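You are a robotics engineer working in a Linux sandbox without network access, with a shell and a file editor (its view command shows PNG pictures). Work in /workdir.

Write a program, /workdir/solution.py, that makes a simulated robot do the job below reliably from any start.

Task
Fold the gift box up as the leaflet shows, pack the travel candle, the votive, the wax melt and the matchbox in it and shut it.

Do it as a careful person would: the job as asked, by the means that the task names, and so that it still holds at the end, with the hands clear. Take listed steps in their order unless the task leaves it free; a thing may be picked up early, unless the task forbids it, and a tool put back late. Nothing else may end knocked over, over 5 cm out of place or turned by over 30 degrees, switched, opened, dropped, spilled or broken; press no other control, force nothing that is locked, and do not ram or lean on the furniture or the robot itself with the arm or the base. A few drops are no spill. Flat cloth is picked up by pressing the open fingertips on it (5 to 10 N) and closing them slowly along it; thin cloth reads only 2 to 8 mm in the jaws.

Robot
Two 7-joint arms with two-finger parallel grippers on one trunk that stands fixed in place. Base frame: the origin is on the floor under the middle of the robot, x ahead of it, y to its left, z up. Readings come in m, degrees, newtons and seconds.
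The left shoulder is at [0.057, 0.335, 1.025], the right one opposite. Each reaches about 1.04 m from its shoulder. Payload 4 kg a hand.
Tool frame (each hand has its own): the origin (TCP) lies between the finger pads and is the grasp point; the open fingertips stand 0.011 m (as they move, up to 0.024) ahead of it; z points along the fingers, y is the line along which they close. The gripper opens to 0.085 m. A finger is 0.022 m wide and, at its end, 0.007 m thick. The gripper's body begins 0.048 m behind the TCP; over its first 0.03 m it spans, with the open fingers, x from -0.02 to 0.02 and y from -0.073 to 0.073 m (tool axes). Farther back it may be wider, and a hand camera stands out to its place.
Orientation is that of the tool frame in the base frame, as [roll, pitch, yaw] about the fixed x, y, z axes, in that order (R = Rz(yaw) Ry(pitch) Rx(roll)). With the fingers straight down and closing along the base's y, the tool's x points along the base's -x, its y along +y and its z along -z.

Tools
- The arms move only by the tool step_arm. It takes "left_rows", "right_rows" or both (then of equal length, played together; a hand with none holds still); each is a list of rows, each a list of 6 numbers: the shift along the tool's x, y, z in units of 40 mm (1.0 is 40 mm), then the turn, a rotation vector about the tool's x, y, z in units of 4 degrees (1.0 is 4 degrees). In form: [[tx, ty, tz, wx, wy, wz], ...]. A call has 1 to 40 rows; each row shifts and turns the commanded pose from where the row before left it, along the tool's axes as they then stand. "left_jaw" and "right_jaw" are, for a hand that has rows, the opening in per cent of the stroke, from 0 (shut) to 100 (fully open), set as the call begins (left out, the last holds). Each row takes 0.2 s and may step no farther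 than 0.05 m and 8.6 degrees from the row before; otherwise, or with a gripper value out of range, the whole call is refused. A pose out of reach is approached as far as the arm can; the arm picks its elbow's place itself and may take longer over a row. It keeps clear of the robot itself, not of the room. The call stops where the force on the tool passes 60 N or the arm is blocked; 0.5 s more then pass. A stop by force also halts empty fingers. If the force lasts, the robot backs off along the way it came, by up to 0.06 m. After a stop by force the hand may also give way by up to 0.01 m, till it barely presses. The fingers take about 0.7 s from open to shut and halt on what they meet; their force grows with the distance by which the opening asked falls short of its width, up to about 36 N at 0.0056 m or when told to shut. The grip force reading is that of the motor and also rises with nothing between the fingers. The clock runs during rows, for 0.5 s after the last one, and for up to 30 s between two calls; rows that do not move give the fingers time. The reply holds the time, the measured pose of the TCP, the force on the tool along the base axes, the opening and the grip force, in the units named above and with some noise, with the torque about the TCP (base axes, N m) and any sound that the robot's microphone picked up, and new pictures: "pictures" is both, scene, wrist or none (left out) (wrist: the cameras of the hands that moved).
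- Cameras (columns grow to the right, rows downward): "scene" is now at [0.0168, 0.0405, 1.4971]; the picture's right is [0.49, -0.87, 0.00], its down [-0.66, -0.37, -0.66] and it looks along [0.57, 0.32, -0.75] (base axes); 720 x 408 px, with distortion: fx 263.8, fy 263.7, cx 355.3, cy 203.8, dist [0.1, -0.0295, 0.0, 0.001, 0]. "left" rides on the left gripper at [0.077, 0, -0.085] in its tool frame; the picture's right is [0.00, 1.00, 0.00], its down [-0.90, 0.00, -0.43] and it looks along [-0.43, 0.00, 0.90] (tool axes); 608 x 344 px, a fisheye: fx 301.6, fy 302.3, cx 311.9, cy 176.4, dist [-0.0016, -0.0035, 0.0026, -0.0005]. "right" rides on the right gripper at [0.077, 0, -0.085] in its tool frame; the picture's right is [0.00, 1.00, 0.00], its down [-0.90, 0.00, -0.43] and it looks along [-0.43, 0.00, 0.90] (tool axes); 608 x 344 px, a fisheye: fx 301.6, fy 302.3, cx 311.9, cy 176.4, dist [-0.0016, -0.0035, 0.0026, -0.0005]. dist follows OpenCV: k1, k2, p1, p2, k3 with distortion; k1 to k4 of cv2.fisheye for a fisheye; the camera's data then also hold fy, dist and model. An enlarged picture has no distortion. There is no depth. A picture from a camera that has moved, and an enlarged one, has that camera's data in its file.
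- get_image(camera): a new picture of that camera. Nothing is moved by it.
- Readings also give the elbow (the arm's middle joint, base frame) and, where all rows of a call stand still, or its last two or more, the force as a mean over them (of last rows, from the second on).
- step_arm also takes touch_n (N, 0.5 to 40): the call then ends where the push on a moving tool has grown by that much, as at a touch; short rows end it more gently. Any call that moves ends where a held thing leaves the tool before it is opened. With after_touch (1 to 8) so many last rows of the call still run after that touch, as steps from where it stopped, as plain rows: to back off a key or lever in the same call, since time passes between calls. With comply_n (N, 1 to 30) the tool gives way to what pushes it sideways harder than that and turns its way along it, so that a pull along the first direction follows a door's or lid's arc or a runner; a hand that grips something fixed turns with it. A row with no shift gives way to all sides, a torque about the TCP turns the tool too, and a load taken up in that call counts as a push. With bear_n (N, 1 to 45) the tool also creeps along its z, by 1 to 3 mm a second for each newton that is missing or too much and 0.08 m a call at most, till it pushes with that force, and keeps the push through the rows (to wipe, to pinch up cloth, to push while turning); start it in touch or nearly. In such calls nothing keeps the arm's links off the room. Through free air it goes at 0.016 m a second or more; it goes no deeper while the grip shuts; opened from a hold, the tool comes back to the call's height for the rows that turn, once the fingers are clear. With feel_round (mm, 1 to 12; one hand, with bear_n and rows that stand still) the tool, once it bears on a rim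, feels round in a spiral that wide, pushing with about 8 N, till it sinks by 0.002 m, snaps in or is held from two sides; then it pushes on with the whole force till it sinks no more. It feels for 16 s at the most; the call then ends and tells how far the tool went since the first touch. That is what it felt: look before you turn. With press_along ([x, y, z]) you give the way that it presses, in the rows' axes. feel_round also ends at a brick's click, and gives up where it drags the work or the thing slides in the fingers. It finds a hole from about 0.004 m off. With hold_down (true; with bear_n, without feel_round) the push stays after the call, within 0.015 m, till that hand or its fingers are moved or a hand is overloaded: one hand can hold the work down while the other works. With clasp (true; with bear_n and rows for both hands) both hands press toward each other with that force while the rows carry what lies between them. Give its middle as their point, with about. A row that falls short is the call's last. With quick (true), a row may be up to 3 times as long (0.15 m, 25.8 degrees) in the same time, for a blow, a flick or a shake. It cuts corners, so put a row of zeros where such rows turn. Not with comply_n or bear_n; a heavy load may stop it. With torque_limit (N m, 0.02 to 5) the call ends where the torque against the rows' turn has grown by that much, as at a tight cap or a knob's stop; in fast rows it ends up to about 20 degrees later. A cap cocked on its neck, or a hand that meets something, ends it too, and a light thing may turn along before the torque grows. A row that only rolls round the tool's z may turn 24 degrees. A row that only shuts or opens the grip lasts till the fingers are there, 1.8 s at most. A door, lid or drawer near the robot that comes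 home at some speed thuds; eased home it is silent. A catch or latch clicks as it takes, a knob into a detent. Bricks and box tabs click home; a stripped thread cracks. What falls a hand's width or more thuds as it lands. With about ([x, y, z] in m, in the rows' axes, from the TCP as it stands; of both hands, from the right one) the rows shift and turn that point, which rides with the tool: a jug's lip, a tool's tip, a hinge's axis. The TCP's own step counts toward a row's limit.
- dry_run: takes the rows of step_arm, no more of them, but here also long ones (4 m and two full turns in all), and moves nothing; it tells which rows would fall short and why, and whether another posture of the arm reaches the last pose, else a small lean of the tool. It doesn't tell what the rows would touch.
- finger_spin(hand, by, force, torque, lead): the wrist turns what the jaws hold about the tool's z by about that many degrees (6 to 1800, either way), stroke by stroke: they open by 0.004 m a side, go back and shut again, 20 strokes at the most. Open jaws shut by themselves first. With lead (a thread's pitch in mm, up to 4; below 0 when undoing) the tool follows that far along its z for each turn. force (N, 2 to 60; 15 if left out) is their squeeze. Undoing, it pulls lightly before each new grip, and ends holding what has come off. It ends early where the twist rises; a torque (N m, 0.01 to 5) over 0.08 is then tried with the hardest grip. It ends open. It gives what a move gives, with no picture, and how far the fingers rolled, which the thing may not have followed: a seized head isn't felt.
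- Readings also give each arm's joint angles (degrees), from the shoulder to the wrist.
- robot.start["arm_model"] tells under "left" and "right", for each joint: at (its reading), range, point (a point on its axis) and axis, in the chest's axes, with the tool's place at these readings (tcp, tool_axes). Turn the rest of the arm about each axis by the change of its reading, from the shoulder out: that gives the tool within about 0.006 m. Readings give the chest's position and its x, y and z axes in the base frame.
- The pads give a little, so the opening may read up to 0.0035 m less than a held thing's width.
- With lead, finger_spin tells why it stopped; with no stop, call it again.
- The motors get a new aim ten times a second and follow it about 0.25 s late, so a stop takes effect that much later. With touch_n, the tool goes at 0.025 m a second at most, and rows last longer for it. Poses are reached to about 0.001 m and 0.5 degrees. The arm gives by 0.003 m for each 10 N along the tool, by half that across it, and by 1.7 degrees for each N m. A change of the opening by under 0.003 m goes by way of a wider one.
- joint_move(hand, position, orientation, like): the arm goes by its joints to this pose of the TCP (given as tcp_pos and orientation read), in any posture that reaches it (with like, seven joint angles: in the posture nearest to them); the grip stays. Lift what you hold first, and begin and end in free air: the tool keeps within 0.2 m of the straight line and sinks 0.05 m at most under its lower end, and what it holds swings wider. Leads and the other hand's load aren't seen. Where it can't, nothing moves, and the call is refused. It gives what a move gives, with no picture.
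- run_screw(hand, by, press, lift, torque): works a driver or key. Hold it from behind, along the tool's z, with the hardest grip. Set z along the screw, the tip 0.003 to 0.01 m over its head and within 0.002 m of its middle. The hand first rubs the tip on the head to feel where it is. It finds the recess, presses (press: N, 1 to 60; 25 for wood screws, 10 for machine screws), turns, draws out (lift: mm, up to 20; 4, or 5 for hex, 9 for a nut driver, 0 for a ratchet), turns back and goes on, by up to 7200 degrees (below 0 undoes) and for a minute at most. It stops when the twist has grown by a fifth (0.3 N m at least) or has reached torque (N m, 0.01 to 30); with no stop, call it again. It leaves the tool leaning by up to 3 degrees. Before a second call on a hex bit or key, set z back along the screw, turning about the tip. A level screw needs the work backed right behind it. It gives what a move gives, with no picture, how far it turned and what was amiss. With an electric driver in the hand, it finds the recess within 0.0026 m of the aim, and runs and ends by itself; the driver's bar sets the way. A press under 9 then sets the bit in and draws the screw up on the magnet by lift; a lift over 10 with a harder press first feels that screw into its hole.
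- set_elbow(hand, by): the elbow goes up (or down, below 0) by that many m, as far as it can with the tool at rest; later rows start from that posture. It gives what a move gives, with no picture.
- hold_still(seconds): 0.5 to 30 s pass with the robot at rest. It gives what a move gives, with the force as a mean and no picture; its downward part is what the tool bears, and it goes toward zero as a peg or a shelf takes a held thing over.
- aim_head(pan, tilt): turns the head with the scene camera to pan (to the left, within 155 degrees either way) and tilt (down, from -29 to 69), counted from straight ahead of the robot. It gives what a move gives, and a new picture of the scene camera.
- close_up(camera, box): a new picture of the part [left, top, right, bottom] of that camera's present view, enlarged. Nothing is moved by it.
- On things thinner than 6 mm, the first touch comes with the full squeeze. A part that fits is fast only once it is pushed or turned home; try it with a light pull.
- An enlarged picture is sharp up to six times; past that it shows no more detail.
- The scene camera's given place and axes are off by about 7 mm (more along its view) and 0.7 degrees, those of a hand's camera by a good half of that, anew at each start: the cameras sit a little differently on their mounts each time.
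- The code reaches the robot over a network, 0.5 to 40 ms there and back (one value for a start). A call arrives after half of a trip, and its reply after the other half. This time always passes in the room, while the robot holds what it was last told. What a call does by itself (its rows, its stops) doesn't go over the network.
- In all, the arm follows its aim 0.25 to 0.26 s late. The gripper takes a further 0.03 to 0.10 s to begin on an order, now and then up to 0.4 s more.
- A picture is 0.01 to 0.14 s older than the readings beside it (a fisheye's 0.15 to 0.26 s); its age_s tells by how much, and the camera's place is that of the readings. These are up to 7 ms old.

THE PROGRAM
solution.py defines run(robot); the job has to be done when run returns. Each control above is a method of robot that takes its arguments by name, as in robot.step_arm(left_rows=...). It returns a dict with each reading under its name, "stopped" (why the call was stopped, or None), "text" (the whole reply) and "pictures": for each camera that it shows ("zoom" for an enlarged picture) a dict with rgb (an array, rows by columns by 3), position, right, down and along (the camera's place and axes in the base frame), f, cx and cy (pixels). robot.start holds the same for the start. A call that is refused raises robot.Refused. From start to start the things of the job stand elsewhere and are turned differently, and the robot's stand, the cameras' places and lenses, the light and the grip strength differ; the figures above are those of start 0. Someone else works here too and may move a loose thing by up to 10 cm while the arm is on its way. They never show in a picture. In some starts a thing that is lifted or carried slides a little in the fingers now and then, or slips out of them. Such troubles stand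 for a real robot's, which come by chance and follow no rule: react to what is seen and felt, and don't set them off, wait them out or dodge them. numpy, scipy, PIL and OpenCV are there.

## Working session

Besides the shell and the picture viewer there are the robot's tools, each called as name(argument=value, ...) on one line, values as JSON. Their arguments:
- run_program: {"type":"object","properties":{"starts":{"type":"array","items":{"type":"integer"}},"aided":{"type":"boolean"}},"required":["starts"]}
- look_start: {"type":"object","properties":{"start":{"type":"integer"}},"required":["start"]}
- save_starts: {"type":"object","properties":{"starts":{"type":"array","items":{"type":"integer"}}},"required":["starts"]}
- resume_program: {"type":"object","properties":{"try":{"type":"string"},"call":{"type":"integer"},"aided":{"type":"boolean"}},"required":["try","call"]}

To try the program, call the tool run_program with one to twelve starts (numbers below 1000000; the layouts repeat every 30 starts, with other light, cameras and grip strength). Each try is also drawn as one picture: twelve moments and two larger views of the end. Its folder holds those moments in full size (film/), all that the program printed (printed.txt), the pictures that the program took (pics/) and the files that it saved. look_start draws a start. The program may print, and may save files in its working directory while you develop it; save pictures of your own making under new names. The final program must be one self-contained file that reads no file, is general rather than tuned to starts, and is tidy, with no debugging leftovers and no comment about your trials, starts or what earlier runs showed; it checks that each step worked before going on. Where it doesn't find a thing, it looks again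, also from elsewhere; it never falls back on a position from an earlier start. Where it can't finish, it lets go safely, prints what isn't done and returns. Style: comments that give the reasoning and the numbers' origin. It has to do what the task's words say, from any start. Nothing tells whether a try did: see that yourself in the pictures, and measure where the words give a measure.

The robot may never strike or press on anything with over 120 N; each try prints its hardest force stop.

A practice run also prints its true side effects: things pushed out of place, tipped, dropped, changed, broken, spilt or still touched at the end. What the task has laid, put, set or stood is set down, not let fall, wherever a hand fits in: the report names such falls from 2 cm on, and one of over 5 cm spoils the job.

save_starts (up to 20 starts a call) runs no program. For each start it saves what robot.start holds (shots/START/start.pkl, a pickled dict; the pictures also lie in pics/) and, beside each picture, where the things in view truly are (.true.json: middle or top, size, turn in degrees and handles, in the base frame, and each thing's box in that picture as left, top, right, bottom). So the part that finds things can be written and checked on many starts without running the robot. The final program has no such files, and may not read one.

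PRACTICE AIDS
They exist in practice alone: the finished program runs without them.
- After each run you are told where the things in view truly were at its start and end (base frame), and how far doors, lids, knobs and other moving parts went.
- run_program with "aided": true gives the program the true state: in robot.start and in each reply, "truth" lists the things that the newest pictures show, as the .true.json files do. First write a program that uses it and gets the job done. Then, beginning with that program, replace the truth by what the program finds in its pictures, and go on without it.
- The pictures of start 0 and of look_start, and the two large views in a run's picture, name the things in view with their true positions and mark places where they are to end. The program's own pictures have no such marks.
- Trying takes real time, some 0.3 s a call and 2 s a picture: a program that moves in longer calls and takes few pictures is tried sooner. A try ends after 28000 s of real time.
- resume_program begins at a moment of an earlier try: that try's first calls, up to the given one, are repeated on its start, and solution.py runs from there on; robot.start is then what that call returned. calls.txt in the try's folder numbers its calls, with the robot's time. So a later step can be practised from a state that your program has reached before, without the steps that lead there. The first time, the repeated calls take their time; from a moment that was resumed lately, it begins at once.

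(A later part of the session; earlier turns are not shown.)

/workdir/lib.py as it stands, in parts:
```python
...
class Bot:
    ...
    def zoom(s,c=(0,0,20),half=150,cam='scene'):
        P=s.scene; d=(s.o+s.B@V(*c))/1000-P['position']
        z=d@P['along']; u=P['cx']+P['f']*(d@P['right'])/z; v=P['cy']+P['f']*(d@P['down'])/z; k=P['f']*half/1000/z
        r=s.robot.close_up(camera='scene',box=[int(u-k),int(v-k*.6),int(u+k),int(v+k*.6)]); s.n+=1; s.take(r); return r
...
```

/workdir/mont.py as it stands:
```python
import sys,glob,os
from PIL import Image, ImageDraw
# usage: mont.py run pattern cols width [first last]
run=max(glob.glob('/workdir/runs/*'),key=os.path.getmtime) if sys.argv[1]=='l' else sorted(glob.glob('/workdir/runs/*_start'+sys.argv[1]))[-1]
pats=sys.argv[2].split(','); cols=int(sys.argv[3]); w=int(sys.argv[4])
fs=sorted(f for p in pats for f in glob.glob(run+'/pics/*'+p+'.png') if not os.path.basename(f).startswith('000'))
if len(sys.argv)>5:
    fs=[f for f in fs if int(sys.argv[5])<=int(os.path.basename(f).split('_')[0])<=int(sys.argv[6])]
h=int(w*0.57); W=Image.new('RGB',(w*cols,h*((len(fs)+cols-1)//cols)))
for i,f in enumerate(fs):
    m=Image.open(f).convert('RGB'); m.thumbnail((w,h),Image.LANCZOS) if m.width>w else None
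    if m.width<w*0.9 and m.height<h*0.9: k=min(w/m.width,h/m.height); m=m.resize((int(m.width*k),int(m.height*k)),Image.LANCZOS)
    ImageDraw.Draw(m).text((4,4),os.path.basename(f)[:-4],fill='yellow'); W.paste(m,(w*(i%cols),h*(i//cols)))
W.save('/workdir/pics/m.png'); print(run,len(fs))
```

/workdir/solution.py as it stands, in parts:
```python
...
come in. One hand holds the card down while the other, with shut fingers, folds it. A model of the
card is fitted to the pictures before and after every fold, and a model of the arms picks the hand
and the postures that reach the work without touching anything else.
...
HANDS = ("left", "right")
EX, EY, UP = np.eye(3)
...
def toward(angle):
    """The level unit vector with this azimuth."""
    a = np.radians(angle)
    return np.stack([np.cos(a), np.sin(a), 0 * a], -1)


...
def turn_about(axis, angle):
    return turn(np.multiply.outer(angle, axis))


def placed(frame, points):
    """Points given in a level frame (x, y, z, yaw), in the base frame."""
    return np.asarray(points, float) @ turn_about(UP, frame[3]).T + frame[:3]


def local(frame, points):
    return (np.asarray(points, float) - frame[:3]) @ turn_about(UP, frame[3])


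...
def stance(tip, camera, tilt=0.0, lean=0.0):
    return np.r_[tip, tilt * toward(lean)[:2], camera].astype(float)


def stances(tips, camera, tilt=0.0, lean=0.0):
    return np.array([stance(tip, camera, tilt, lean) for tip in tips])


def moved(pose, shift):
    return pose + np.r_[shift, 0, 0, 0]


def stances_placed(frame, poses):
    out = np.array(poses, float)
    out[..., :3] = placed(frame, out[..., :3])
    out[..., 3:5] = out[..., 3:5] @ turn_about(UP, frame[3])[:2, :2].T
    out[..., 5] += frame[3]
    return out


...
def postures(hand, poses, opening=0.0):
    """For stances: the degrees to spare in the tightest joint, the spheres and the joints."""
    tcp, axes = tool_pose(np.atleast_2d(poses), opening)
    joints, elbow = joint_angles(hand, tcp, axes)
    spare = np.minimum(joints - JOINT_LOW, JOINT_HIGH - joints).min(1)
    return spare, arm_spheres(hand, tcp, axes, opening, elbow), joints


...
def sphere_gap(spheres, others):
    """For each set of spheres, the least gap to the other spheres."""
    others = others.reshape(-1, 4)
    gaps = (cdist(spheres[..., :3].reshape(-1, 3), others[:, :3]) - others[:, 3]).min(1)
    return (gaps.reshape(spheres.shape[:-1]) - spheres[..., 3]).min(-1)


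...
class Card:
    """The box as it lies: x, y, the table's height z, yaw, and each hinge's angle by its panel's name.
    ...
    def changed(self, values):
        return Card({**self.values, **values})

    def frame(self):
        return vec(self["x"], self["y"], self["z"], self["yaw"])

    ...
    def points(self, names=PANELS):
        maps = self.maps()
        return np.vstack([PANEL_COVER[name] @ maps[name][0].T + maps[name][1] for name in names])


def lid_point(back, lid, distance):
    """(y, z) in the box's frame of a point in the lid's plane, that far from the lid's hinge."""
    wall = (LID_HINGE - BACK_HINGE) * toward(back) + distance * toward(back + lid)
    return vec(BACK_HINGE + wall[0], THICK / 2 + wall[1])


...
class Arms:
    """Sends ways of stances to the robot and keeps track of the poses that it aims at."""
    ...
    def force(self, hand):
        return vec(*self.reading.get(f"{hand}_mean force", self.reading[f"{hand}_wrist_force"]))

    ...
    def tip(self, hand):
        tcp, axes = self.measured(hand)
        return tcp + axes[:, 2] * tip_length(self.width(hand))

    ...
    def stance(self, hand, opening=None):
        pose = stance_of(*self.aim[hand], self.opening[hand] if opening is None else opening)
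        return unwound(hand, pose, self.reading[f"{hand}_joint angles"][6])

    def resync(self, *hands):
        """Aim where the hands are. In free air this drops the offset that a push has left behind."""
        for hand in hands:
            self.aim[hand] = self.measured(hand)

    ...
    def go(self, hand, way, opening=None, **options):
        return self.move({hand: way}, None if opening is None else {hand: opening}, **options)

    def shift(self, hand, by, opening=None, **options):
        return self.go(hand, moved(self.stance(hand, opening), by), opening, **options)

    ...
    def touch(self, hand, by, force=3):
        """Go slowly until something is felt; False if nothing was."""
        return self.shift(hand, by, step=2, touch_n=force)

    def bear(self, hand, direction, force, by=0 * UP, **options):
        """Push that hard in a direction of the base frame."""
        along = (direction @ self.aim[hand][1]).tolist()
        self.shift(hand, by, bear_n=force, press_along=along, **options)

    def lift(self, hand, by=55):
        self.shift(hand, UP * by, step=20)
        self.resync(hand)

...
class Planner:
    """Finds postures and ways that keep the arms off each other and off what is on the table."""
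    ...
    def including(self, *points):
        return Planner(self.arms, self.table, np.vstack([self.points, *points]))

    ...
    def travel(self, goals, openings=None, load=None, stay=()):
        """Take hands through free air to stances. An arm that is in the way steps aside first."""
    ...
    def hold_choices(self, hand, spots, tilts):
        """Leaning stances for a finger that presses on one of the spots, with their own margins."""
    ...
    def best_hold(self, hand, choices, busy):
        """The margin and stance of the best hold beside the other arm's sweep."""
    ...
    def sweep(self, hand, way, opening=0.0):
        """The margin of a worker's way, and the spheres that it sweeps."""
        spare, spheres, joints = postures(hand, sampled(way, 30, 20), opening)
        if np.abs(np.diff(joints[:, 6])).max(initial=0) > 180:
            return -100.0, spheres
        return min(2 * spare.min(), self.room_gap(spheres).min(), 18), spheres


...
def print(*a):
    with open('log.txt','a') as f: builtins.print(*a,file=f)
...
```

```bash
cd /workdir; ls -la pics; ls runs/003_start3/pics runs/004_start3/pics; python3 - <<'E'
import glob
from PIL import Image, ImageDraw
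fs=sorted(glob.glob('/workdir/runs/037_start1/pics/1[2-5]*zoom.png'))[1:]
w=400;h=228
W=Image.new('RGB',(w*4,h*4))
for i,f in enumerate(fs):
    m=Image.open(f).convert('RGB').resize((w,h)); ImageDraw.Draw(m).text((4,4),f[-12:],fill='yellow'); W.paste(m,(w*(i%4),h*(i//4)))
W.save('/workdir/pics/m.png')
E
```

```text
total 5624
drwxr-xr-x 2 agent agent    4096 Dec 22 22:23 .
drwxr-xr-x 7 agent agent    4096 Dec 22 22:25 ..
-rw-r--r-- 1 agent agent 1286502 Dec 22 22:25 m.png
-rw-r--r-- 1 agent agent 1041327 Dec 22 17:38 m0.png
-rw-r--r-- 1 agent agent 3005424 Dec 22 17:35 m1.png
-rw-r--r-- 1 agent agent  405712 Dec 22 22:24 o.png
runs/003_start3/pics:
000_left.json
000_left.png
000_right.json
000_right.png
000_scene.json
000_scene.png
001_zoom.json
001_zoom.png
002_zoom.json
002_zoom.png
003_zoom.json
003_zoom.png
004_zoom.json
004_zoom.png

runs/004_start3/pics:
000_left.json
000_left.png
000_right.json
000_right.png
000_scene.json
000_scene.png
002_scene.json
002_scene.png
003_zoom.json
003_zoom.png
004_zoom.json
004_zoom.png
005_zoom.json
005_zoom.png
006_zoom.json
006_zoom.png
007_zoom.json
007_zoom.png
008_left.json
008_left.png
008_scene.json
008_scene.png
009_left.json
009_left.png
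009_scene.json
009_scene.png
010_left.json
010_left.png
010_scene.json
010_scene.png
```

View /workdir/pics/m.png

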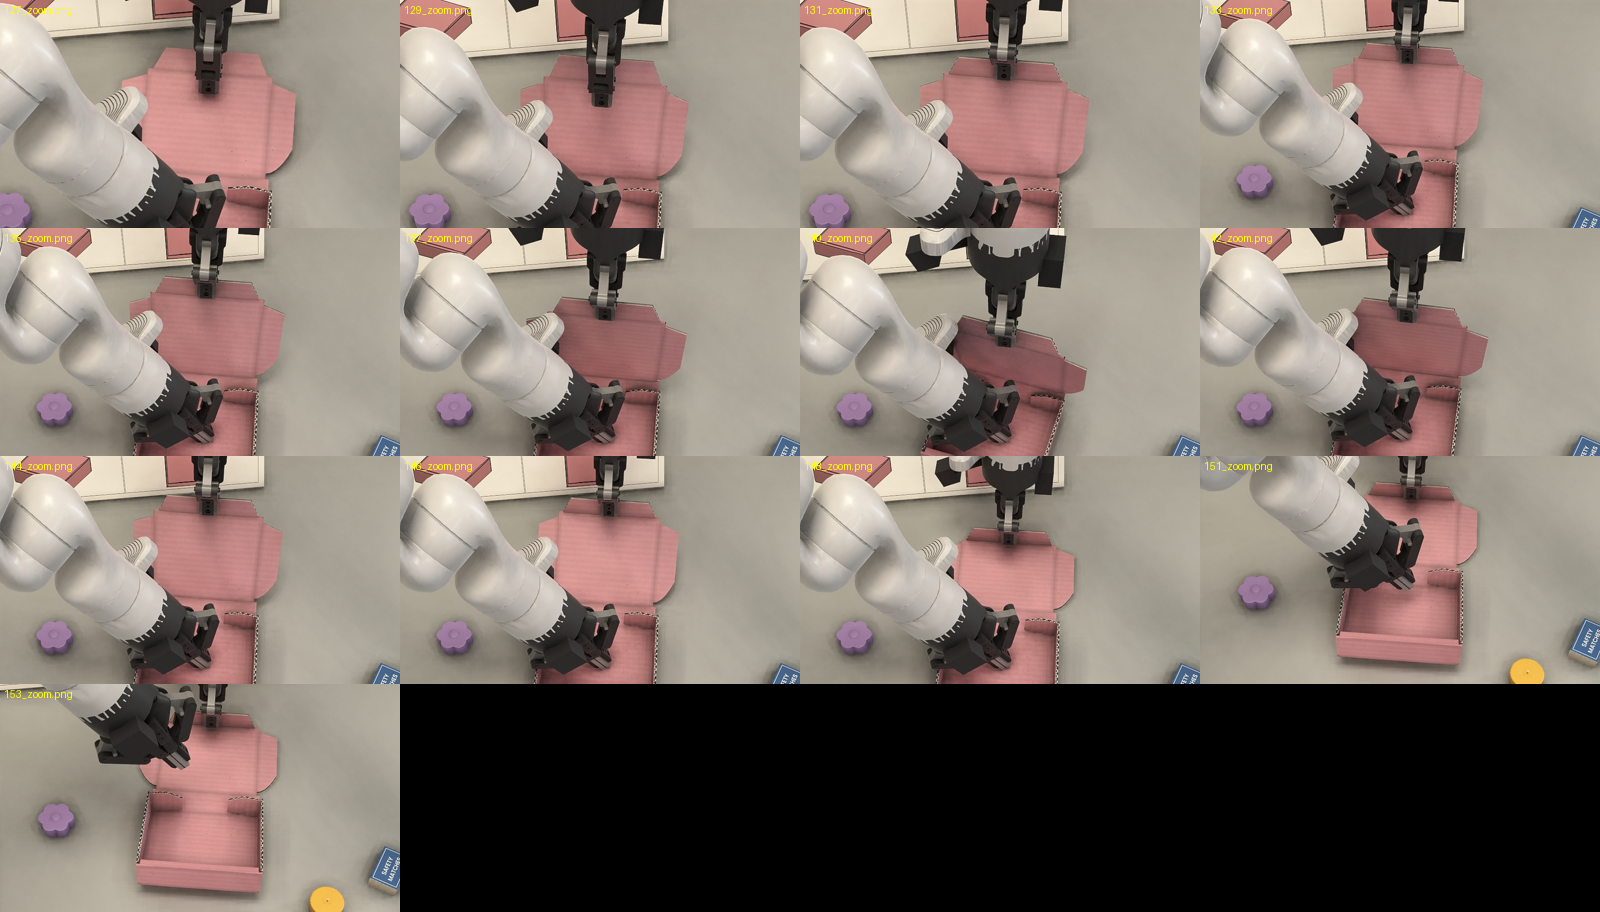

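View /workdir/runs/003_start3/pics/001_zoom.png

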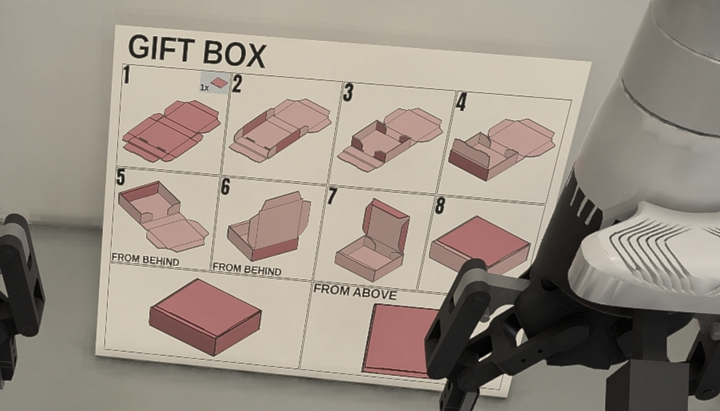

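```bash
cd /workdir; cat > dev.py <<'E'


import builtins, pickle
np.set_printoptions(suppress=True, precision=1, linewidth=200)
def log(*a):
    with open('log.txt','a') as f: builtins.print(*a,file=f)
TRUE_NAME={'left side':'left side','right side':'right side','front wall':'front','wall top':'top','inner wall':'inner','back wall':'back','lid':'lid','lid flap':'flap','left lid wing':'left wing','right lid wing':'right wing'}
TRUTH={}
def note(r):
    tr=r.get('truth') or []
    if isinstance(tr,dict): tr=tr.get('things',tr)
    fresh={t['name']:t for t in tr}; TRUTH.update(fresh); return fresh
def true_values(T):
    v={TRUE_NAME.get(n[9:],n[9:]):t['now'] for n,t in T.items() if 'now' in t and n.startswith('gift box')}
    b=T.get('gift box')
    if b: v.update(x=b['centre'][0]*1000,y=b['centre'][1]*1000,z=740.,yaw=b['yaw'],base=-b['tilt'])
    return v
def short(v):
    return ' '.join(f"{n if n in('x','y','z','yaw','base','back','lid','flap','front','top','inner') else ''.join(w[0] for w in n.split()).upper()}={a:.0f}" for n,a in v.items())
def zoom_at(robot,P,c,half):
    d=c/1000-P['position']; z=d@P['along']; u=P['cx']+P['f']*(d@P['right'])/z; v=P['cy']+P['f']*(d@P['down'])/z; k=P['f']*half/1000/z
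    return robot.close_up(camera='scene',box=[int(u-k),int(v-k*.6),int(u+k),int(v+k*.6)])
E
cat > e3.py <<'E'
def run(robot):
    arms=Arms(robot); r=robot.get_image(camera='scene'); note(r); P=r['pictures']['scene']
    card=Card(true_values(TRUTH)); F=card.frame()
    def see(tag):
        f=note(zoom_at(robot,P,placed(F,(0,40,50)),200)); v=true_values(f)
        log(tag,[(local(F,arms.tip(h)),arms.force(h)@turn_about(UP,F[3])) for h in HANDS],short({k:v[k] for k in v if k in('x','y','yaw','base','back','lid','flap','left wing','right wing','left side','right side')}),[l for l in arms.reading['text'].split('\n') if 'sound' in l or 'heard' in l or 'click' in l])
    see('start')
    def S(pts,cam=180): return stances_placed(F,stances([(15,y,z) for y,z in pts],cam))
    path=[(115,102),(95,95),(78,88),(62,80),(48,78),(36,74),(26,67),(18,60),(12,54),(8,49),(4,44),(0,40)]
    pl=Planner(arms,740,np.zeros((1,3)))
    m,busy=pl.sweep('right',S([(232,5),(150,112)]+path[:7]))
    lid=np.vstack([card.changed(dict(back=85,lid=a)).points(['lid','flap','left wing','right wing']) for a in (20,40,60,70)])
    ch=pl.including(lid).hold_choices('left',placed(F,[(-50,-62,39),(-30,-62,39)]),(35,45))
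    mm,hold=pl.best_hold('left',ch,busy); log(m,mm,hold)
    pl.including(card.points()).travel({'left':moved(hold,UP*25),'right':S([(232,70)])[0]},{'left':0,'right':0})
    arms.touch('left',-UP*30); arms.bear('left',-UP,28,wait=6,comply_n=1,hold_down=True); see('held')
    out=toward(F[3]+90)
    arms.go('right',S([(236,6)]),wait=1); arms.touch('right',-UP*12)
    arms.bear('right',-UP,2,by=-out*5,step=1,wait=1); arms.bear('right',-out,5,wait=6); see('push')
    p=arms.stance('right'); t=np.radians(np.arange(5,71,5))
    arms.go('right',[moved(p,-out*(118*(1-np.cos(a))+1)+UP*118*np.sin(a)) for a in t]); see('up')
    for i,q in enumerate(path):
        if i==7:
            arms.lift('left',4); arms.shift('left',-out*25); arms.resync('left'); see('off')
        arms.go('right',S([q]),step=8,wait=1); see(str(q))
    arms.lift('right',40); see('free')
E
cat src/[1235]*.py dev.py e3.py > solution.py; python3 -c "import solution"; tail -3 runs/034_start1/calls.txt; tail -3 runs/034_start1/log.txt
```

```text
147 252.3 s close_up
148 254.8 s step_arm
149 254.8 s close_up
[27]  BW=10 FW=89 IW=92 LBE=85 LS=89 L=41 LF=90 RBE=81 RS=89 WT=87 | box [0. 0. 1.] yaw -98.0 tilt 0
[28] 90 L [-10.8 -10.3   2.9] [ 1.3 -2.4 29. ] R [  1.1  70.1 140. ] [-0.4  0.2  0.2]
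[29]  BW=0 FW=89 IW=92 LBE=85 LS=89 L=20 RBE=81 RLW=79 RS=89 WT=87 | box [0. 0. 1.] yaw -98.0 tilt 0
```

resume_program(try="034_start1", call=139, aided=true)

```text
start 1: the program ran to its end; ended at 284 s after 44 calls; force stops 0; side effects: none; picture: runs/040_start1/film.png
truly, at the start (base frame, m): gift box middle [0.456, -0.012, 0.741], turned -96.0 degrees; travel candle middle [0.413, 0.299, 0.753], turned 32.0 degrees; gift box inside top [0.457, -0.013, 0.743], turned -96.0 degrees; votive middle [0.376, -0.165, 0.754], turned -50.0 degrees; wax melt middle [0.503, 0.171, 0.749], turned 31.0 degrees; matchbox middle [0.425, -0.25, 0.748], turned -29.0 degrees; gift box left side middle [0.466, 0.076, 0.741], turned to 0.0 degrees (shut 90.0, open 0.0); gift box left front ear middle [0.384, 0.085, 0.741], turned to 0.0 degrees (shut 90.0, open 0.0); gift box right side middle [0.446, -0.101, 0.741], turned to 0.0 degrees (shut 90.0, open 0.0); gift box left back ear middle [0.546, 0.067, 0.741], turned to 0.0 degrees (shut 90.0, open 0.0); gift box right front ear middle [0.364, -0.091, 0.741], turned to 0.0 degrees (shut 90.0, open 0.0); gift box right back ear middle [0.526, -0.11, 0.741], turned to 0.0 degrees (shut 90.0, open 0.0); gift box front wall middle [0.374, -0.003, 0.741], turned to -0.0 degrees (shut 90.0, open 0.0); gift box wall top middle [0.354, -0.001, 0.741], turned to 0.0 degrees (shut 90.0, open 0.0); gift box inner wall middle [0.333, 0.001, 0.741], turned to 0.0 degrees (shut 90.0, open 0.0); gift box back wall middle [0.537, -0.021, 0.741], turned to -0.0 degrees (shut 90.0, open 0.0)
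truly, at the end (base frame, m): gift box middle [0.453, -0.007, 0.742], turned -99.0 degrees; travel candle middle [0.413, 0.299, 0.753], turned 32.0 degrees; gift box inside top [0.455, -0.007, 0.743], turned -99.0 degrees; votive middle [0.376, -0.165, 0.754], turned -50.0 degrees; wax melt middle [0.503, 0.171, 0.749], turned 31.0 degrees; matchbox middle [0.425, -0.25, 0.748], turned -29.0 degrees; gift box front wall middle [0.389, 0.003, 0.759], turned to 89.1 degrees (shut 90.0, open 0.0); gift box left front ear middle [0.4, 0.053, 0.759], turned to 89.4 degrees (shut 90.0, open 0.0); gift box wall top middle [0.393, 0.002, 0.777], turned to 86.9 degrees (shut 90.0, open 0.0); gift box inner wall middle [0.396, 0.002, 0.76], turned to 91.9 degrees (shut 90.0, open 0.0); gift box right front ear middle [0.385, -0.048, 0.759], turned to 89.4 degrees (shut 90.0, open 0.0); gift box right side middle [0.442, -0.078, 0.759], turned to 88.6 degrees (shut 90.0, open 0.0); gift box right back ear middle [0.509, -0.067, 0.759], turned to 80.7 degrees (shut 90.0, open 0.0); gift box left side middle [0.464, 0.065, 0.759], turned to 88.6 degrees (shut 90.0, open 0.0); gift box left back ear middle [0.523, 0.035, 0.759], turned to 84.6 degrees (shut 90.0, open 0.0); gift box back wall middle [0.534, -0.019, 0.742], turned to 0.0 degrees (shut 90.0, open 0.0)
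truly, parts that move: gift box left side turns from 90 (shut) to 0 (open) degrees: 0 at the start, 0 to 161.1 on the way, 88.6 at the end; gift box left front ear turns from 90 (shut) to 0 (open) degrees: 0 at the start, -78.9 to 160.8 on the way, 89.4 at the end; gift box right side turns from 90 (shut) to 0 (open) degrees: 0 at the start, 0 to 161.3 on the way, 88.6 at the end; gift box left back ear turns from 90 (shut) to 0 (open) degrees: 0 at the start, -78.9 to 160.4 on the way, 84.6 at the end; gift box right front ear turns from 90 (shut) to 0 (open) degrees: 0 at the start, -78.9 to 160.9 on the way, 89.4 at the end; gift box right back ear turns from 90 (shut) to 0 (open) degrees: 0 at the start, -78.9 to 160.9 on the way, 80.7 at the end; gift box front wall turns from 90 (shut) to 0 (open) degrees: -0 at the start, -0 to 91.1 on the way, 89.1 at the end; gift box wall top turns from 90 (shut) to 0 (open) degrees: 0 at the start, 0 to 89.2 on the way, 86.9 at the end
```

```bash
cd /workdir; ./L 1; python3 mont.py 1 zoom 5 320 140 999
```

```text
/workdir/runs/040_start1
start [(array([-23.5, 140.2,  58.2]), array([ 0.2, -1.1, -0.3])), (array([ -0.8, 245.7,  59.5]), array([-0.1, -0.2,  0.4]))] flap=84 LW=82 lid=0 back=-0 RW=79 LS=89 RS=89 x=451 y=-7 yaw=-98 base=0 []
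18 11.981054775224763 [393.8  31.3 779.  -45.    0.  180. ]
held [(array([-31.2, -72.2,  15.8]), array([-0.2, -3.9, 11.4])), (array([ 15.2, 232.3,  69.3]), array([0.1, 0. , 0. ]))] flap=84 LS=89 lid=-0 RW=79 LW=82 x=455 y=-8 yaw=-98 base=0 []
push [(array([-31.4, -71.4,   7.8]), array([-1. , -3.1, 13.7])), (array([ 15. , 236.7,  20.9]), array([0. , 1.7, 5.1]))] flap=74 lid=-0 RW=79 LS=89 LW=82 x=453 y=-7 yaw=-98 base=0 []
up [(array([-31.4, -71.4,   7.8]), array([-1.3, -2.4, 13.6])), (array([ 14.8, 156.5, 128. ]), array([ 0.2, -0.1,  0. ]))] LS=89 RS=89 RW=79 lid=-0 flap=79 x=453 y=-7 yaw=-99 base=0 []
(115, 102) [(array([-31.4, -71.4,   7.8]), array([-1.5, -3.7, 14.8])), (array([ 14.7, 113.6,  99.4]), array([-1.3,  0.7,  0.5]))] LS=89 back=0 lid=-0 RW=79 x=453 y=-7 yaw=-99 base=0 []
(95, 95) [(array([-31.4, -71.4,   7.8]), array([-1.2, -2.5, 13.7])), (array([15.1, 94. , 91.8]), array([ 0.4,  0.1, -0.4]))] LS=89 back=0 lid=-0 x=453 y=-7 yaw=-99 base=0 []
(78, 88) [(array([-31.4, -71.4,   7.8]), array([-1. , -3.8, 14. ])), (array([14.2, 75. , 84.4]), array([-0. ,  0.1,  0.1]))] LS=89 back=0 RS=89 x=453 y=-7 yaw=-99 base=0 []
(62, 80) [(array([-31.4, -71.4,   7.8]), array([-1.1, -3.1, 14.4])), (array([15.3, 60.5, 76.5]), array([-0.9,  0.5, -0.3]))] LS=89 back=0 RS=89 x=453 y=-7 yaw=-99 base=0 []
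(48, 78) [(array([-31.4, -71.4,   7.8]), array([-1.2, -3.2, 14. ])), (array([15.2, 46.3, 74.6]), array([ 0.2, -0.1,  0.2]))] LS=89 back=0 RS=89 x=453 y=-7 yaw=-99 base=0 []
(36, 74) [(array([-31.4, -71.4,   7.8]), array([-1.3, -3.4, 13.8])), (array([15.6, 34.1, 70.7]), array([-0.4, -0.1,  0.4]))] RS=89 LS=89 back=0 x=453 y=-7 yaw=-99 base=0 []
(26, 67) [(array([-31.4, -71.4,   7.8]), array([-1.8, -3.2, 13.6])), (array([15. , 24.3, 64.1]), array([-0. , -0.4, -0.2]))] RS=89 LS=89 back=0 x=453 y=-7 yaw=-99 base=0 []
off [(array([-31.7, -93.9,   7.9]), array([0.9, 1.9, 4. ])), (array([15. , 24.6, 63.8]), array([-0.4,  0. , -0.4]))] RS=89 back=0 LS=89 x=453 y=-7 yaw=-99 base=0 []
(18, 60) [(array([-31.7, -94.2,   7.9]), array([0.3, 2.7, 4.3])), (array([14.6, 15.8, 56.1]), array([0.6, 0.4, 0. ]))] RS=89 back=0 LS=89 x=453 y=-7 yaw=-99 base=0 []
(12, 54) [(array([-31.7, -94.3,   7.9]), array([0.9, 2.3, 4.4])), (array([14.5, 10.8, 51.3]), array([ 0.7, -0.4,  0.3]))] RS=89 LS=89 back=0 x=453 y=-7 yaw=-99 base=0 []
(8, 49) [(array([-31.7, -94.3,   7.9]), array([0.3, 1.5, 4. ])), (array([15.1,  7.3, 45.5]), array([-0.8, -0.2,  0.2]))] RS=89 LS=89 back=0 x=453 y=-7 yaw=-99 base=0 []
(4, 44) [(array([-31.7, -94.3,   7.9]), array([0.4, 1.5, 4.6])), (array([14.7,  2.9, 40.7]), array([-0.2, -0. ,  0.2]))] RS=89 LS=89 back=0 x=453 y=-7 yaw=-99 base=0 []
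(0, 40) [(array([-31.7, -94.3,   7.9]), array([0.3, 3.2, 4.9])), (array([15.2, -1.3, 36.5]), array([-0.9,  0.5,  0.6]))] RS=89 LS=89 back=0 x=453 y=-7 yaw=-99 base=0 []
free [(array([-31.8, -94.5,   7.9]), array([0.6, 1.3, 4.7])), (array([15. , -1.7, 76.2]), array([ 1.6, -0.6,  0.8]))] RS=89 LS=89 back=0 x=453 y=-7 yaw=-99 base=0 []
/workdir/runs/040_start1 19
```

View /workdir/pics/m.png

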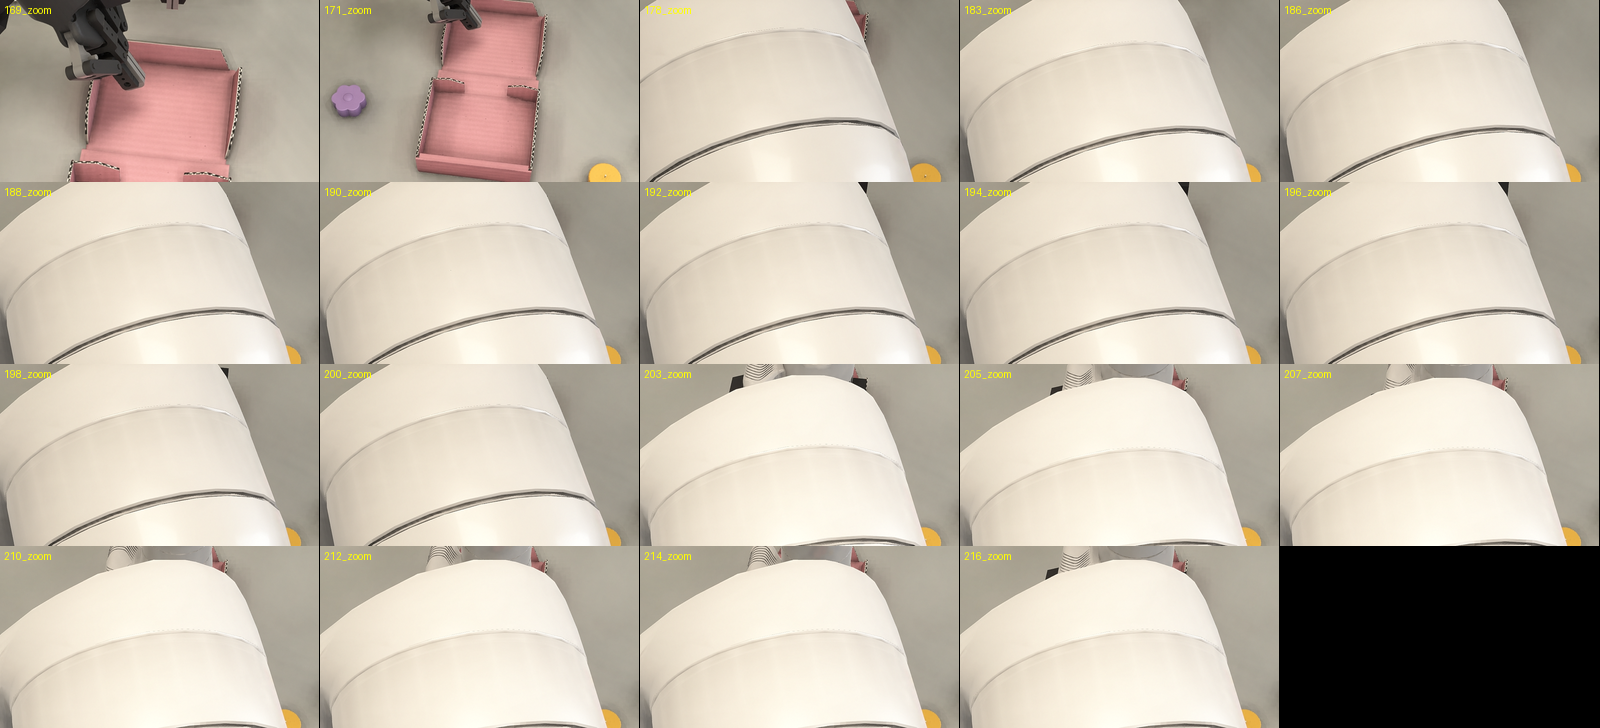

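```bash
cd /workdir; sed -n 138,160p runs/040_start1/calls.txt; ls runs/040_start1/film; python3 - <<'E'
from PIL import Image
import glob
fs=sorted(glob.glob('/workdir/runs/040_start1/film/*'))
print([Image.open(f).size for f in fs][:3])
im=Image.open('/workdir/runs/040_start1/film.png'); print(im.size)
E
```

```text
138 238.5 s step_arm
139 238.5 s close_up
140 238.5 s get_image
141 238.5 s close_up
142 242.5 s step_arm
143 245.8 s step_arm
144 252.4 s step_arm
145 256.0 s step_arm
146 257.9 s step_arm
147 257.9 s close_up
148 259.2 s step_arm
149 260.6 s step_arm
150 262.3 s step_arm
151 264.2 s step_arm
152 264.2 s close_up
153 267.5 s step_arm
154 267.5 s close_up
155 269.6 s step_arm
156 269.6 s close_up
157 271.0 s step_arm
158 271.0 s close_up
159 272.3 s step_arm
160 272.3 s close_up
00_0s.png
01_20s.png
02_41s.png
03_59s.png
04_81s.png
05_99s.png
06_129s.png
07_155s.png
08_182s.png
09_216s.png
10_252s.png
11_284s.png
[(640, 400), (640, 400), (640, 400)]
(1280, 1000)
```

View /workdir/runs/040_start1/film.png

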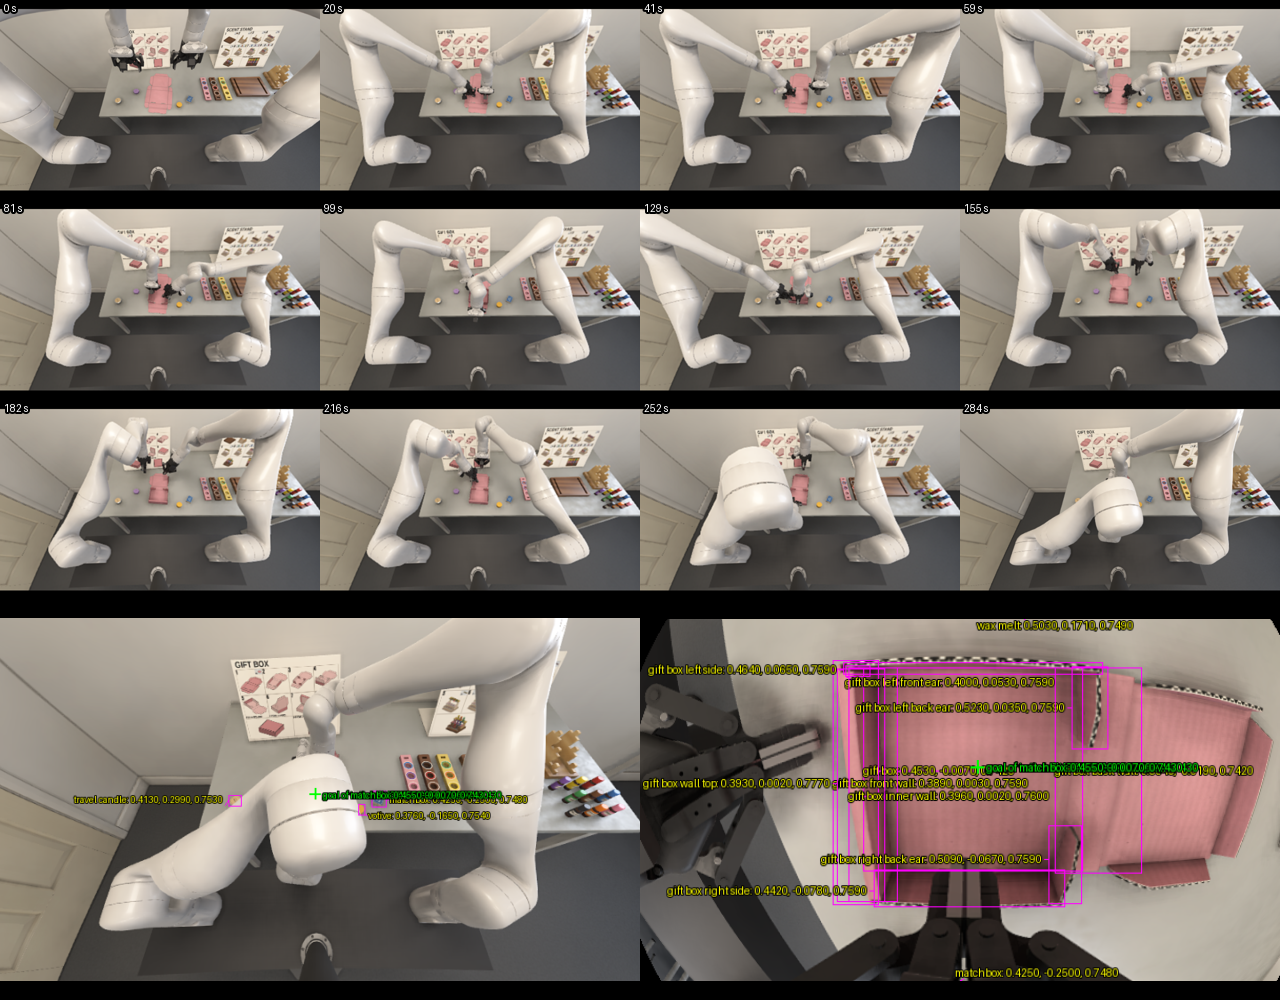

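```bash
cd /workdir; cat > e3.py <<'E'
def run(robot):
    arms=Arms(robot); r=robot.get_image(camera='scene'); note(r); P=r['pictures']['scene']
    card=Card(true_values(TRUTH)); F=card.frame()
    def see(tag):
        f=note(zoom_at(robot,P,placed(F,(0,40,50)),200)); f.update(note(robot.get_image(camera='left'))); v=true_values(f)
        log(tag,*[f"{local(F,arms.tip(h))} {arms.force(h)@turn_about(UP,F[3])}" for h in HANDS],short({k:v[k] for k in ('x','y','yaw','base','back','lid','flap','left wing','right wing','left side','right side') if k in v}),[l for l in arms.reading['text'].split('\n') if 'sound' in l or 'heard' in l or 'click' in l])
    def S(pts): return stances_placed(F,[stance((15,y,z),90,t,90) for y,z,t in pts])
    arms.lift('left',70)
    path=[(99+118*np.cos(a)+11,118*np.sin(a)-15,0) for a in np.radians([35,50,65,80,95])]+[(85,95,5),(72,82,12),(60,76,18),(48,74,20),(38,70,20),(30,64,20),(24,58,20),(20,53,20),(17,49,20),(14,45,20),(12,42,20)]
    pl=Planner(arms,740,np.zeros((1,3)))
    m,busy=pl.sweep('right',S(path))
    hold=stances_placed(F,stance((-25,-64,38),-90,18,-90)); sp,sph,q=postures('left',hold); log(m,sp,q,sphere_gap(sph,busy))
    pl.including(card.points()).travel({'left':moved(hold,UP*15),'right':S([(230,80,0)])[0]},{'left':0,'right':0})
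    arms.touch('left',-UP*20); arms.bear('left',-UP,20,wait=6,hold_down=True); see('held')
    arms.go('right',S([(228,22,0)]),wait=1)
    for i,q in enumerate(path):
        arms.go('right',S([q]),step=8,wait=1)
        if i>1: see(str(np.round(q)))
    arms.lift('left',30); see('off')
    arms.touch('right',-UP*10,8); see('pressed')
    arms.lift('right',40); see('free')
E
cat src/[1235]*.py dev.py e3.py > solution.py; python3 -c "import solution"
```

```text
(no output)
```

resume_program(try="034_start1", call=149, aided=true)

```text
start 1: the program crashed; ended at 292 s after 39 calls; force stops 0; side effects: gift front is still touched; gift roll is still touched; gift lid is still touched; picture: runs/041_start1/film.png
truly, at the start (base frame, m): gift box middle [0.456, -0.012, 0.741], turned -96.0 degrees; travel candle middle [0.413, 0.299, 0.753], turned 32.0 degrees; gift box inside top [0.457, -0.013, 0.743], turned -96.0 degrees; votive middle [0.376, -0.165, 0.754], turned -50.0 degrees; wax melt middle [0.503, 0.171, 0.749], turned 31.0 degrees; matchbox middle [0.425, -0.25, 0.748], turned -29.0 degrees; gift box left side middle [0.466, 0.076, 0.741], turned to 0.0 degrees (shut 90.0, open 0.0); gift box left front ear middle [0.384, 0.085, 0.741], turned to 0.0 degrees (shut 90.0, open 0.0); gift box right side middle [0.446, -0.101, 0.741], turned to 0.0 degrees (shut 90.0, open 0.0); gift box left back ear middle [0.546, 0.067, 0.741], turned to 0.0 degrees (shut 90.0, open 0.0); gift box right front ear middle [0.364, -0.091, 0.741], turned to 0.0 degrees (shut 90.0, open 0.0); gift box right back ear middle [0.526, -0.11, 0.741], turned to 0.0 degrees (shut 90.0, open 0.0); gift box front wall middle [0.374, -0.003, 0.741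], turned to -0.0 degrees (shut 90.0, open 0.0); gift box wall top middle [0.354, -0.001, 0.741], turned to 0.0 degrees (shut 90.0, open 0.0); gift box inner wall middle [0.333, 0.001, 0.741], turned to 0.0 degrees (shut 90.0, open 0.0); gift box back wall middle [0.537, -0.021, 0.741], turned to -0.0 degrees (shut 90.0, open 0.0)
truly, at the end (base frame, m): gift box middle [0.436, -0.008, 0.742], turned -106.0 degrees; travel candle middle [0.413, 0.299, 0.753], turned 32.0 degrees; gift box inside top [0.438, -0.008, 0.744], turned -106.0 degrees; votive middle [0.376, -0.165, 0.754], turned -50.0 degrees; wax melt middle [0.503, 0.171, 0.749], turned 31.0 degrees; matchbox middle [0.425, -0.25, 0.748], turned -29.0 degrees; gift box wall top middle [0.378, 0.009, 0.777], turned to 87.1 degrees (shut 90.0, open 0.0); gift box lid flap middle [0.481, -0.02, 0.857], turned to 83.7 degrees (shut 90.0, open 0.0); gift box front wall middle [0.374, 0.01, 0.759], turned to 90.8 degrees (shut 90.0, open 0.0); gift box inner wall middle [0.381, 0.008, 0.759], turned to 91.7 degrees (shut 90.0, open 0.0); gift box lid middle [0.512, -0.029, 0.804], turned to 100.4 degrees (shut 90.0, open 0.0); gift box right lid wing middle [0.481, -0.092, 0.802], turned to 80.4 degrees (shut 90.0, open 0.0); gift box left side middle [0.455, 0.062, 0.76], turned to 88.5 degrees (shut 90.0, open 0.0); gift box left lid wing middle [0.518, 0.041, 0.802], turned to 81.8 degrees (shut 90.0, open 0.0); gift box back wall middle [0.515, -0.03, 0.746], turned to 8.5 degrees (shut 90.0, open 0.0); gift box right back ear middle [0.468, -0.074, 0.76], turned to 126.3 degrees (shut 90.0, open 0.0)
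truly, parts that move: gift box left side turns from 90 (shut) to 0 (open) degrees: 0 at the start, 0 to 161.1 on the way, 88.5 at the end; gift box left front ear turns from 90 (shut) to 0 (open) degrees: 0 at the start, -78.9 to 160.8 on the way, 91 at the end; gift box right side turns from 90 (shut) to 0 (open) degrees: 0 at the start, 0 to 161.3 on the way, 88.6 at the end; gift box left back ear turns from 90 (shut) to 0 (open) degrees: 0 at the start, -78.9 to 160.4 on the way, 84.6 at the end; gift box right front ear turns from 90 (shut) to 0 (open) degrees: 0 at the start, -78.9 to 160.9 on the way, 90.5 at the end; gift box right back ear turns from 90 (shut) to 0 (open) degrees: 0 at the start, -78.9 to 160.9 on the way, 126.3 at the end; gift box front wall turns from 90 (shut) to 0 (open) degrees: -0 at the start, -0 to 91.1 on the way, 90.8 at the end; gift box wall top turns from 90 (shut) to 0 (open) degrees: 0 at the start, 0 to 89.2 on the way, 87.1 at the end
Traceback (most recent call last):
  File "solution.py", line 631, in run
    arms.go('right',S([q]),step=8,wait=1)
    ~~~~~~~^^^^^^^^^^^^^^^^^^^^^^^^^^^^^^
  File "solution.py", line 427, in go
    return self.move({hand: way}, None if opening is None else {hand: opening}, **options)
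           ~~~~~~~~~^^^^^^^^^^^^^^^^^^^^^^^^^^^^^^^^^^^^^^^^^^^^^^^^^^^^^^^^^^^^^^^^^^^^^^
  File "solution.py", line 419, in move
    raise Failed(stopped or "a pose was out of reach")
<run_path>.Failed: stopped in row 3 (right hand): the arm was blocked; the commanded pose is now the measured one
```

```bash
cd /workdir; ./L 1; python3 mont.py 1 left 5 320 160 999
```

```text
/workdir/runs/041_start1
18 [0.3] [[-52.1  33.4  -0.  120.   43.3  18.3  95.5]] [51.9]
held [-24.4 -62.4  36.8] [-3.  -2.7 17.6] [ 14.5 228.7  81.1] [ 0.1 -0.  -0. ] x=451 y=-6 yaw=-98 base=0 lid=20 flap=84 RW=79 LS=89 RS=89 []
[160.  92.   0.] [-24.1 -62.3  36.8] [-2.6 -3.  20.7] [ 13.7 159.   92.4] [-0.2  1.4 -0.2] x=451 y=-7 yaw=-98 base=0 lid=56 flap=84 LW=82 RW=79 LS=89 []
[130. 101.   0.] [-24.1 -62.8  36.8] [-3.2 -2.5 19.8] [ 14.5 130.3 101.7] [0.1 1.8 0.1] x=451 y=-7 yaw=-98 base=-1 lid=69 flap=84 LW=82 RW=79 LS=89 []
[100. 103.   0.] [-24.  -62.6  36.8] [-2.6 -3.7 20.7] [ 15.4  99.9 102.2] [-0.1  1.1  0. ] x=451 y=-7 yaw=-99 base=0 lid=86 flap=84 LW=82 RW=79 LS=89 []
[85 95  5] [-23.9 -62.3  36.8] [-1.8 -2.9 19.9] [15.3 85.9 94.8] [ 0.1  1.6 -0.1] x=451 y=-7 yaw=-99 base=0 lid=97 flap=84 LW=82 RW=79 LS=89 []
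[72 82 12] [-23.9 -62.5  36.8] [-2.2 -3.  20.2] [15.8 81.2 91.6] [ 1.   9.6 11.6] x=451 y=-7 yaw=-99 base=0 lid=98 flap=84 LW=83 RW=80 LS=89 []
[60 76 18] [-23.9 -64.8  36.8] [-2.9 -6.2 20.5] [18.4 76.5 90. ] [ 4.1 19.6 17.9] x=448 y=-8 yaw=-100 base=0 lid=99 flap=84 LW=83 RW=80 LS=89 []
[48 74 20] [-25.3 -69.4  36.8] [ -5.6 -12.7  20.8] [21.4 70.3 89.5] [ 6.1 26.9 19. ] x=442 y=-8 yaw=-102 base=0 lid=99 flap=84 LW=82 RW=80 LS=89 []
[38 70 20] [-26.2 -72.5  37.1] [ -6.1 -17.   21.9] [23.6 66.  89.3] [ 9.8 33.7 26.2] x=438 y=-8 yaw=-103 base=0 lid=99 flap=84 LW=82 RW=80 LS=88 []
[30 64 20] [-26.4 -73.   37.4] [ -5.2 -18.1  20.1] [24.  62.9 89. ] [11.7 36.3 34.5] x=436 y=-7 yaw=-104 base=0 lid=100 flap=84 LW=82 RW=80 LS=88 []
    arms.go('right',S([q]),step=8,wait=1)
    ~~~~~~~^^^^^^^^^^^^^^^^^^^^^^^^^^^^^^
  File "solution.py", line 427, in go
    return self.move({hand: way}, None if opening is None else {hand: opening}, **options)
           ~~~~~~~~~^^^^^^^^^^^^^^^^^^^^^^^^^^^^^^^^^^^^^^^^^^^^^^^^^^^^^^^^^^^^^^^^^^^^^^
  File "solution.py", line 419, in move
    raise Failed(stopped or "a pose was out of reach")
<run_path>.Failed: stopped in row 3 (right hand): the arm was blocked; the commanded pose is now the measured one
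/workdir/runs/041_start1 10
```

View /workdir/pics/m.png

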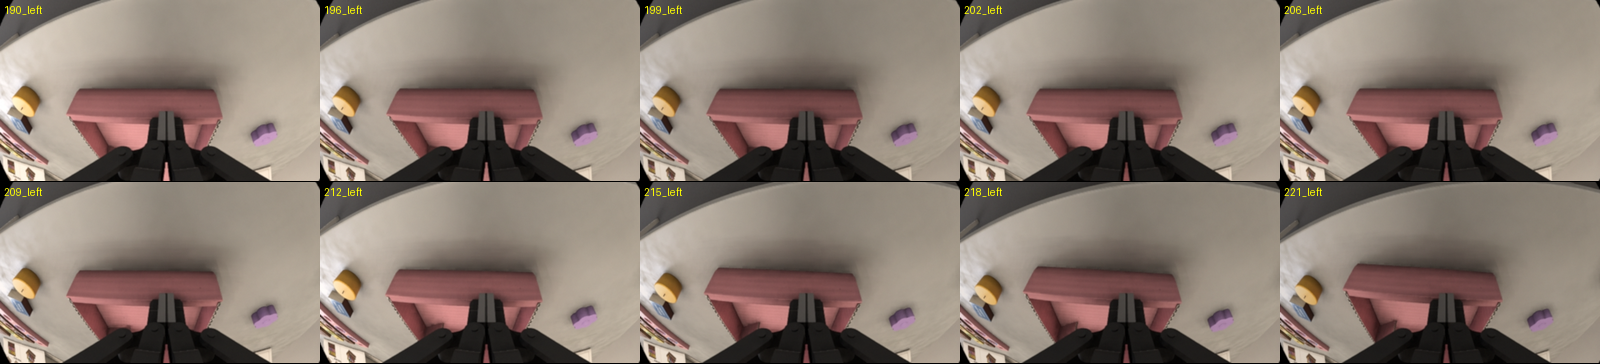

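```bash
cd /workdir; python3 - <<'E'
s=open('e3.py').read()
a=s.index("    path=["); b=s.index("    pl=Planner")
s=s[:a]+'''    def C(B,L,r,t=0):
        f=B+L
        if f<90: y,z=lid_point(B,L,119.5)-(0,119.5-r)
        else: y,z=lid_point(B,L,r)+1.5*toward(f-90)[:2]
        return (y+11,z,t)
    path=[C(*a) for a in ((0,30,102),(3,42,98),(20,42,98),(40,41,100),(60,40,102),(75,40,104),(88,40,104),(90,50,95,5),(88,60,85,10),(86,70,75,14),(85,78,68,15),(85,84,64,15),(87,87,62,15),(90,88,60,15))]
'''+s[b:]
s=s.replace("f.update(note(robot.get_image(camera='left')));","f.update(note(robot.get_image(camera='right')));").replace("if i>1: see","if i>0: see")
open('e3.py','w').write(s)
E
cat src/[1235]*.py dev.py e3.py > solution.py; python3 -c "import solution"
```

```text
(no output)
```

resume_program(try="034_start1", call=149, aided=true)

```text
start 1: the program ran to its end; ended at 299 s after 58 calls; force stops 0; side effects: none; picture: runs/042_start1/film.png
truly, at the start (base frame, m): gift box middle [0.456, -0.012, 0.741], turned -96.0 degrees; travel candle middle [0.413, 0.299, 0.753], turned 32.0 degrees; gift box inside top [0.457, -0.013, 0.743], turned -96.0 degrees; votive middle [0.376, -0.165, 0.754], turned -50.0 degrees; wax melt middle [0.503, 0.171, 0.749], turned 31.0 degrees; matchbox middle [0.425, -0.25, 0.748], turned -29.0 degrees; gift box left side middle [0.466, 0.076, 0.741], turned to 0.0 degrees (shut 90.0, open 0.0); gift box left front ear middle [0.384, 0.085, 0.741], turned to 0.0 degrees (shut 90.0, open 0.0); gift box right side middle [0.446, -0.101, 0.741], turned to 0.0 degrees (shut 90.0, open 0.0); gift box left back ear middle [0.546, 0.067, 0.741], turned to 0.0 degrees (shut 90.0, open 0.0); gift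 box right front ear middle [0.364, -0.091, 0.741], turned to 0.0 degrees (shut 90.0, open 0.0); gift box right back ear middle [0.526, -0.11, 0.741], turned to 0.0 degrees (shut 90.0, open 0.0); gift box front wall middle [0.374, -0.003, 0.741], turned to -0.0 degrees (shut 90.0, open 0.0); gift box wall top middle [0.354, -0.001, 0.741], turned to 0.0 degrees (shut 90.0, open 0.0); gift box inner wall middle [0.333, 0.001, 0.741], turned to 0.0 degrees (shut 90.0, open 0.0); gift box back wall middle [0.537, -0.021, 0.741], turned to -0.0 degrees (shut 90.0, open 0.0)
truly, at the end (base frame, m): gift box middle [0.452, -0.007, 0.742], turned -99.0 degrees; travel candle middle [0.413, 0.299, 0.753], turned 32.0 degrees; gift box inside top [0.453, -0.007, 0.743], turned -99.0 degrees; votive middle [0.376, -0.165, 0.754], turned -50.0 degrees; wax melt middle [0.503, 0.171, 0.749], turned 31.0 degrees; matchbox middle [0.425, -0.25, 0.748], turned -29.0 degrees; gift box wall top middle [0.391, 0.002, 0.777], turned to 87.0 degrees (shut 90.0, open 0.0); gift box front wall middle [0.388, 0.002, 0.759], turned to 89.1 degrees (shut 90.0, open 0.0); gift box inner wall middle [0.395, 0.001, 0.76], turned to 91.8 degrees (shut 90.0, open 0.0); gift box left front ear middle [0.399, 0.052, 0.759], turned to 89.4 degrees (shut 90.0, open 0.0); gift box right back ear middle [0.507, -0.068, 0.759], turned to 80.7 degrees (shut 90.0, open 0.0); gift box right front ear middle [0.384, -0.048, 0.759], turned to 89.4 degrees (shut 90.0, open 0.0); gift box right side middle [0.441, -0.078, 0.759], turned to 88.6 degrees (shut 90.0, open 0.0); gift box left side middle [0.462, 0.064, 0.759], turned to 89.3 degrees (shut 90.0, open 0.0); gift box left back ear middle [0.521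, 0.034, 0.759], turned to 84.6 degrees (shut 90.0, open 0.0); gift box back wall middle [0.533, -0.019, 0.742], turned to -0.0 degrees (shut 90.0, open 0.0)
truly, parts that move: gift box left side turns from 90 (shut) to 0 (open) degrees: 0 at the start, 0 to 89.4 on the way, 89.3 at the end; gift box left front ear turns from 90 (shut) to 0 (open) degrees: 0 at the start, 0 to 90 on the way, 89.4 at the end; gift box right side turns from 90 (shut) to 0 (open) degrees: 0 at the start, 0 to 88.6 on the way, 88.6 at the end; gift box left back ear turns from 90 (shut) to 0 (open) degrees: 0 at the start, 0 to 84.6 on the way, 84.6 at the end; gift box right front ear turns from 90 (shut) to 0 (open) degrees: 0 at the start, 0 to 90.1 on the way, 89.4 at the end; gift box right back ear turns from 90 (shut) to 0 (open) degrees: 0 at the start, 0 to 80.7 on the way, 80.7 at the end; gift box front wall turns from 90 (shut) to 0 (open) degrees: -0 at the start, -0 to 90.8 on the way, 89.1 at the end; gift box wall top turns from 90 (shut) to 0 (open) degrees: 0 at the start, 0 to 87.1 on the way, 87 at the end
```

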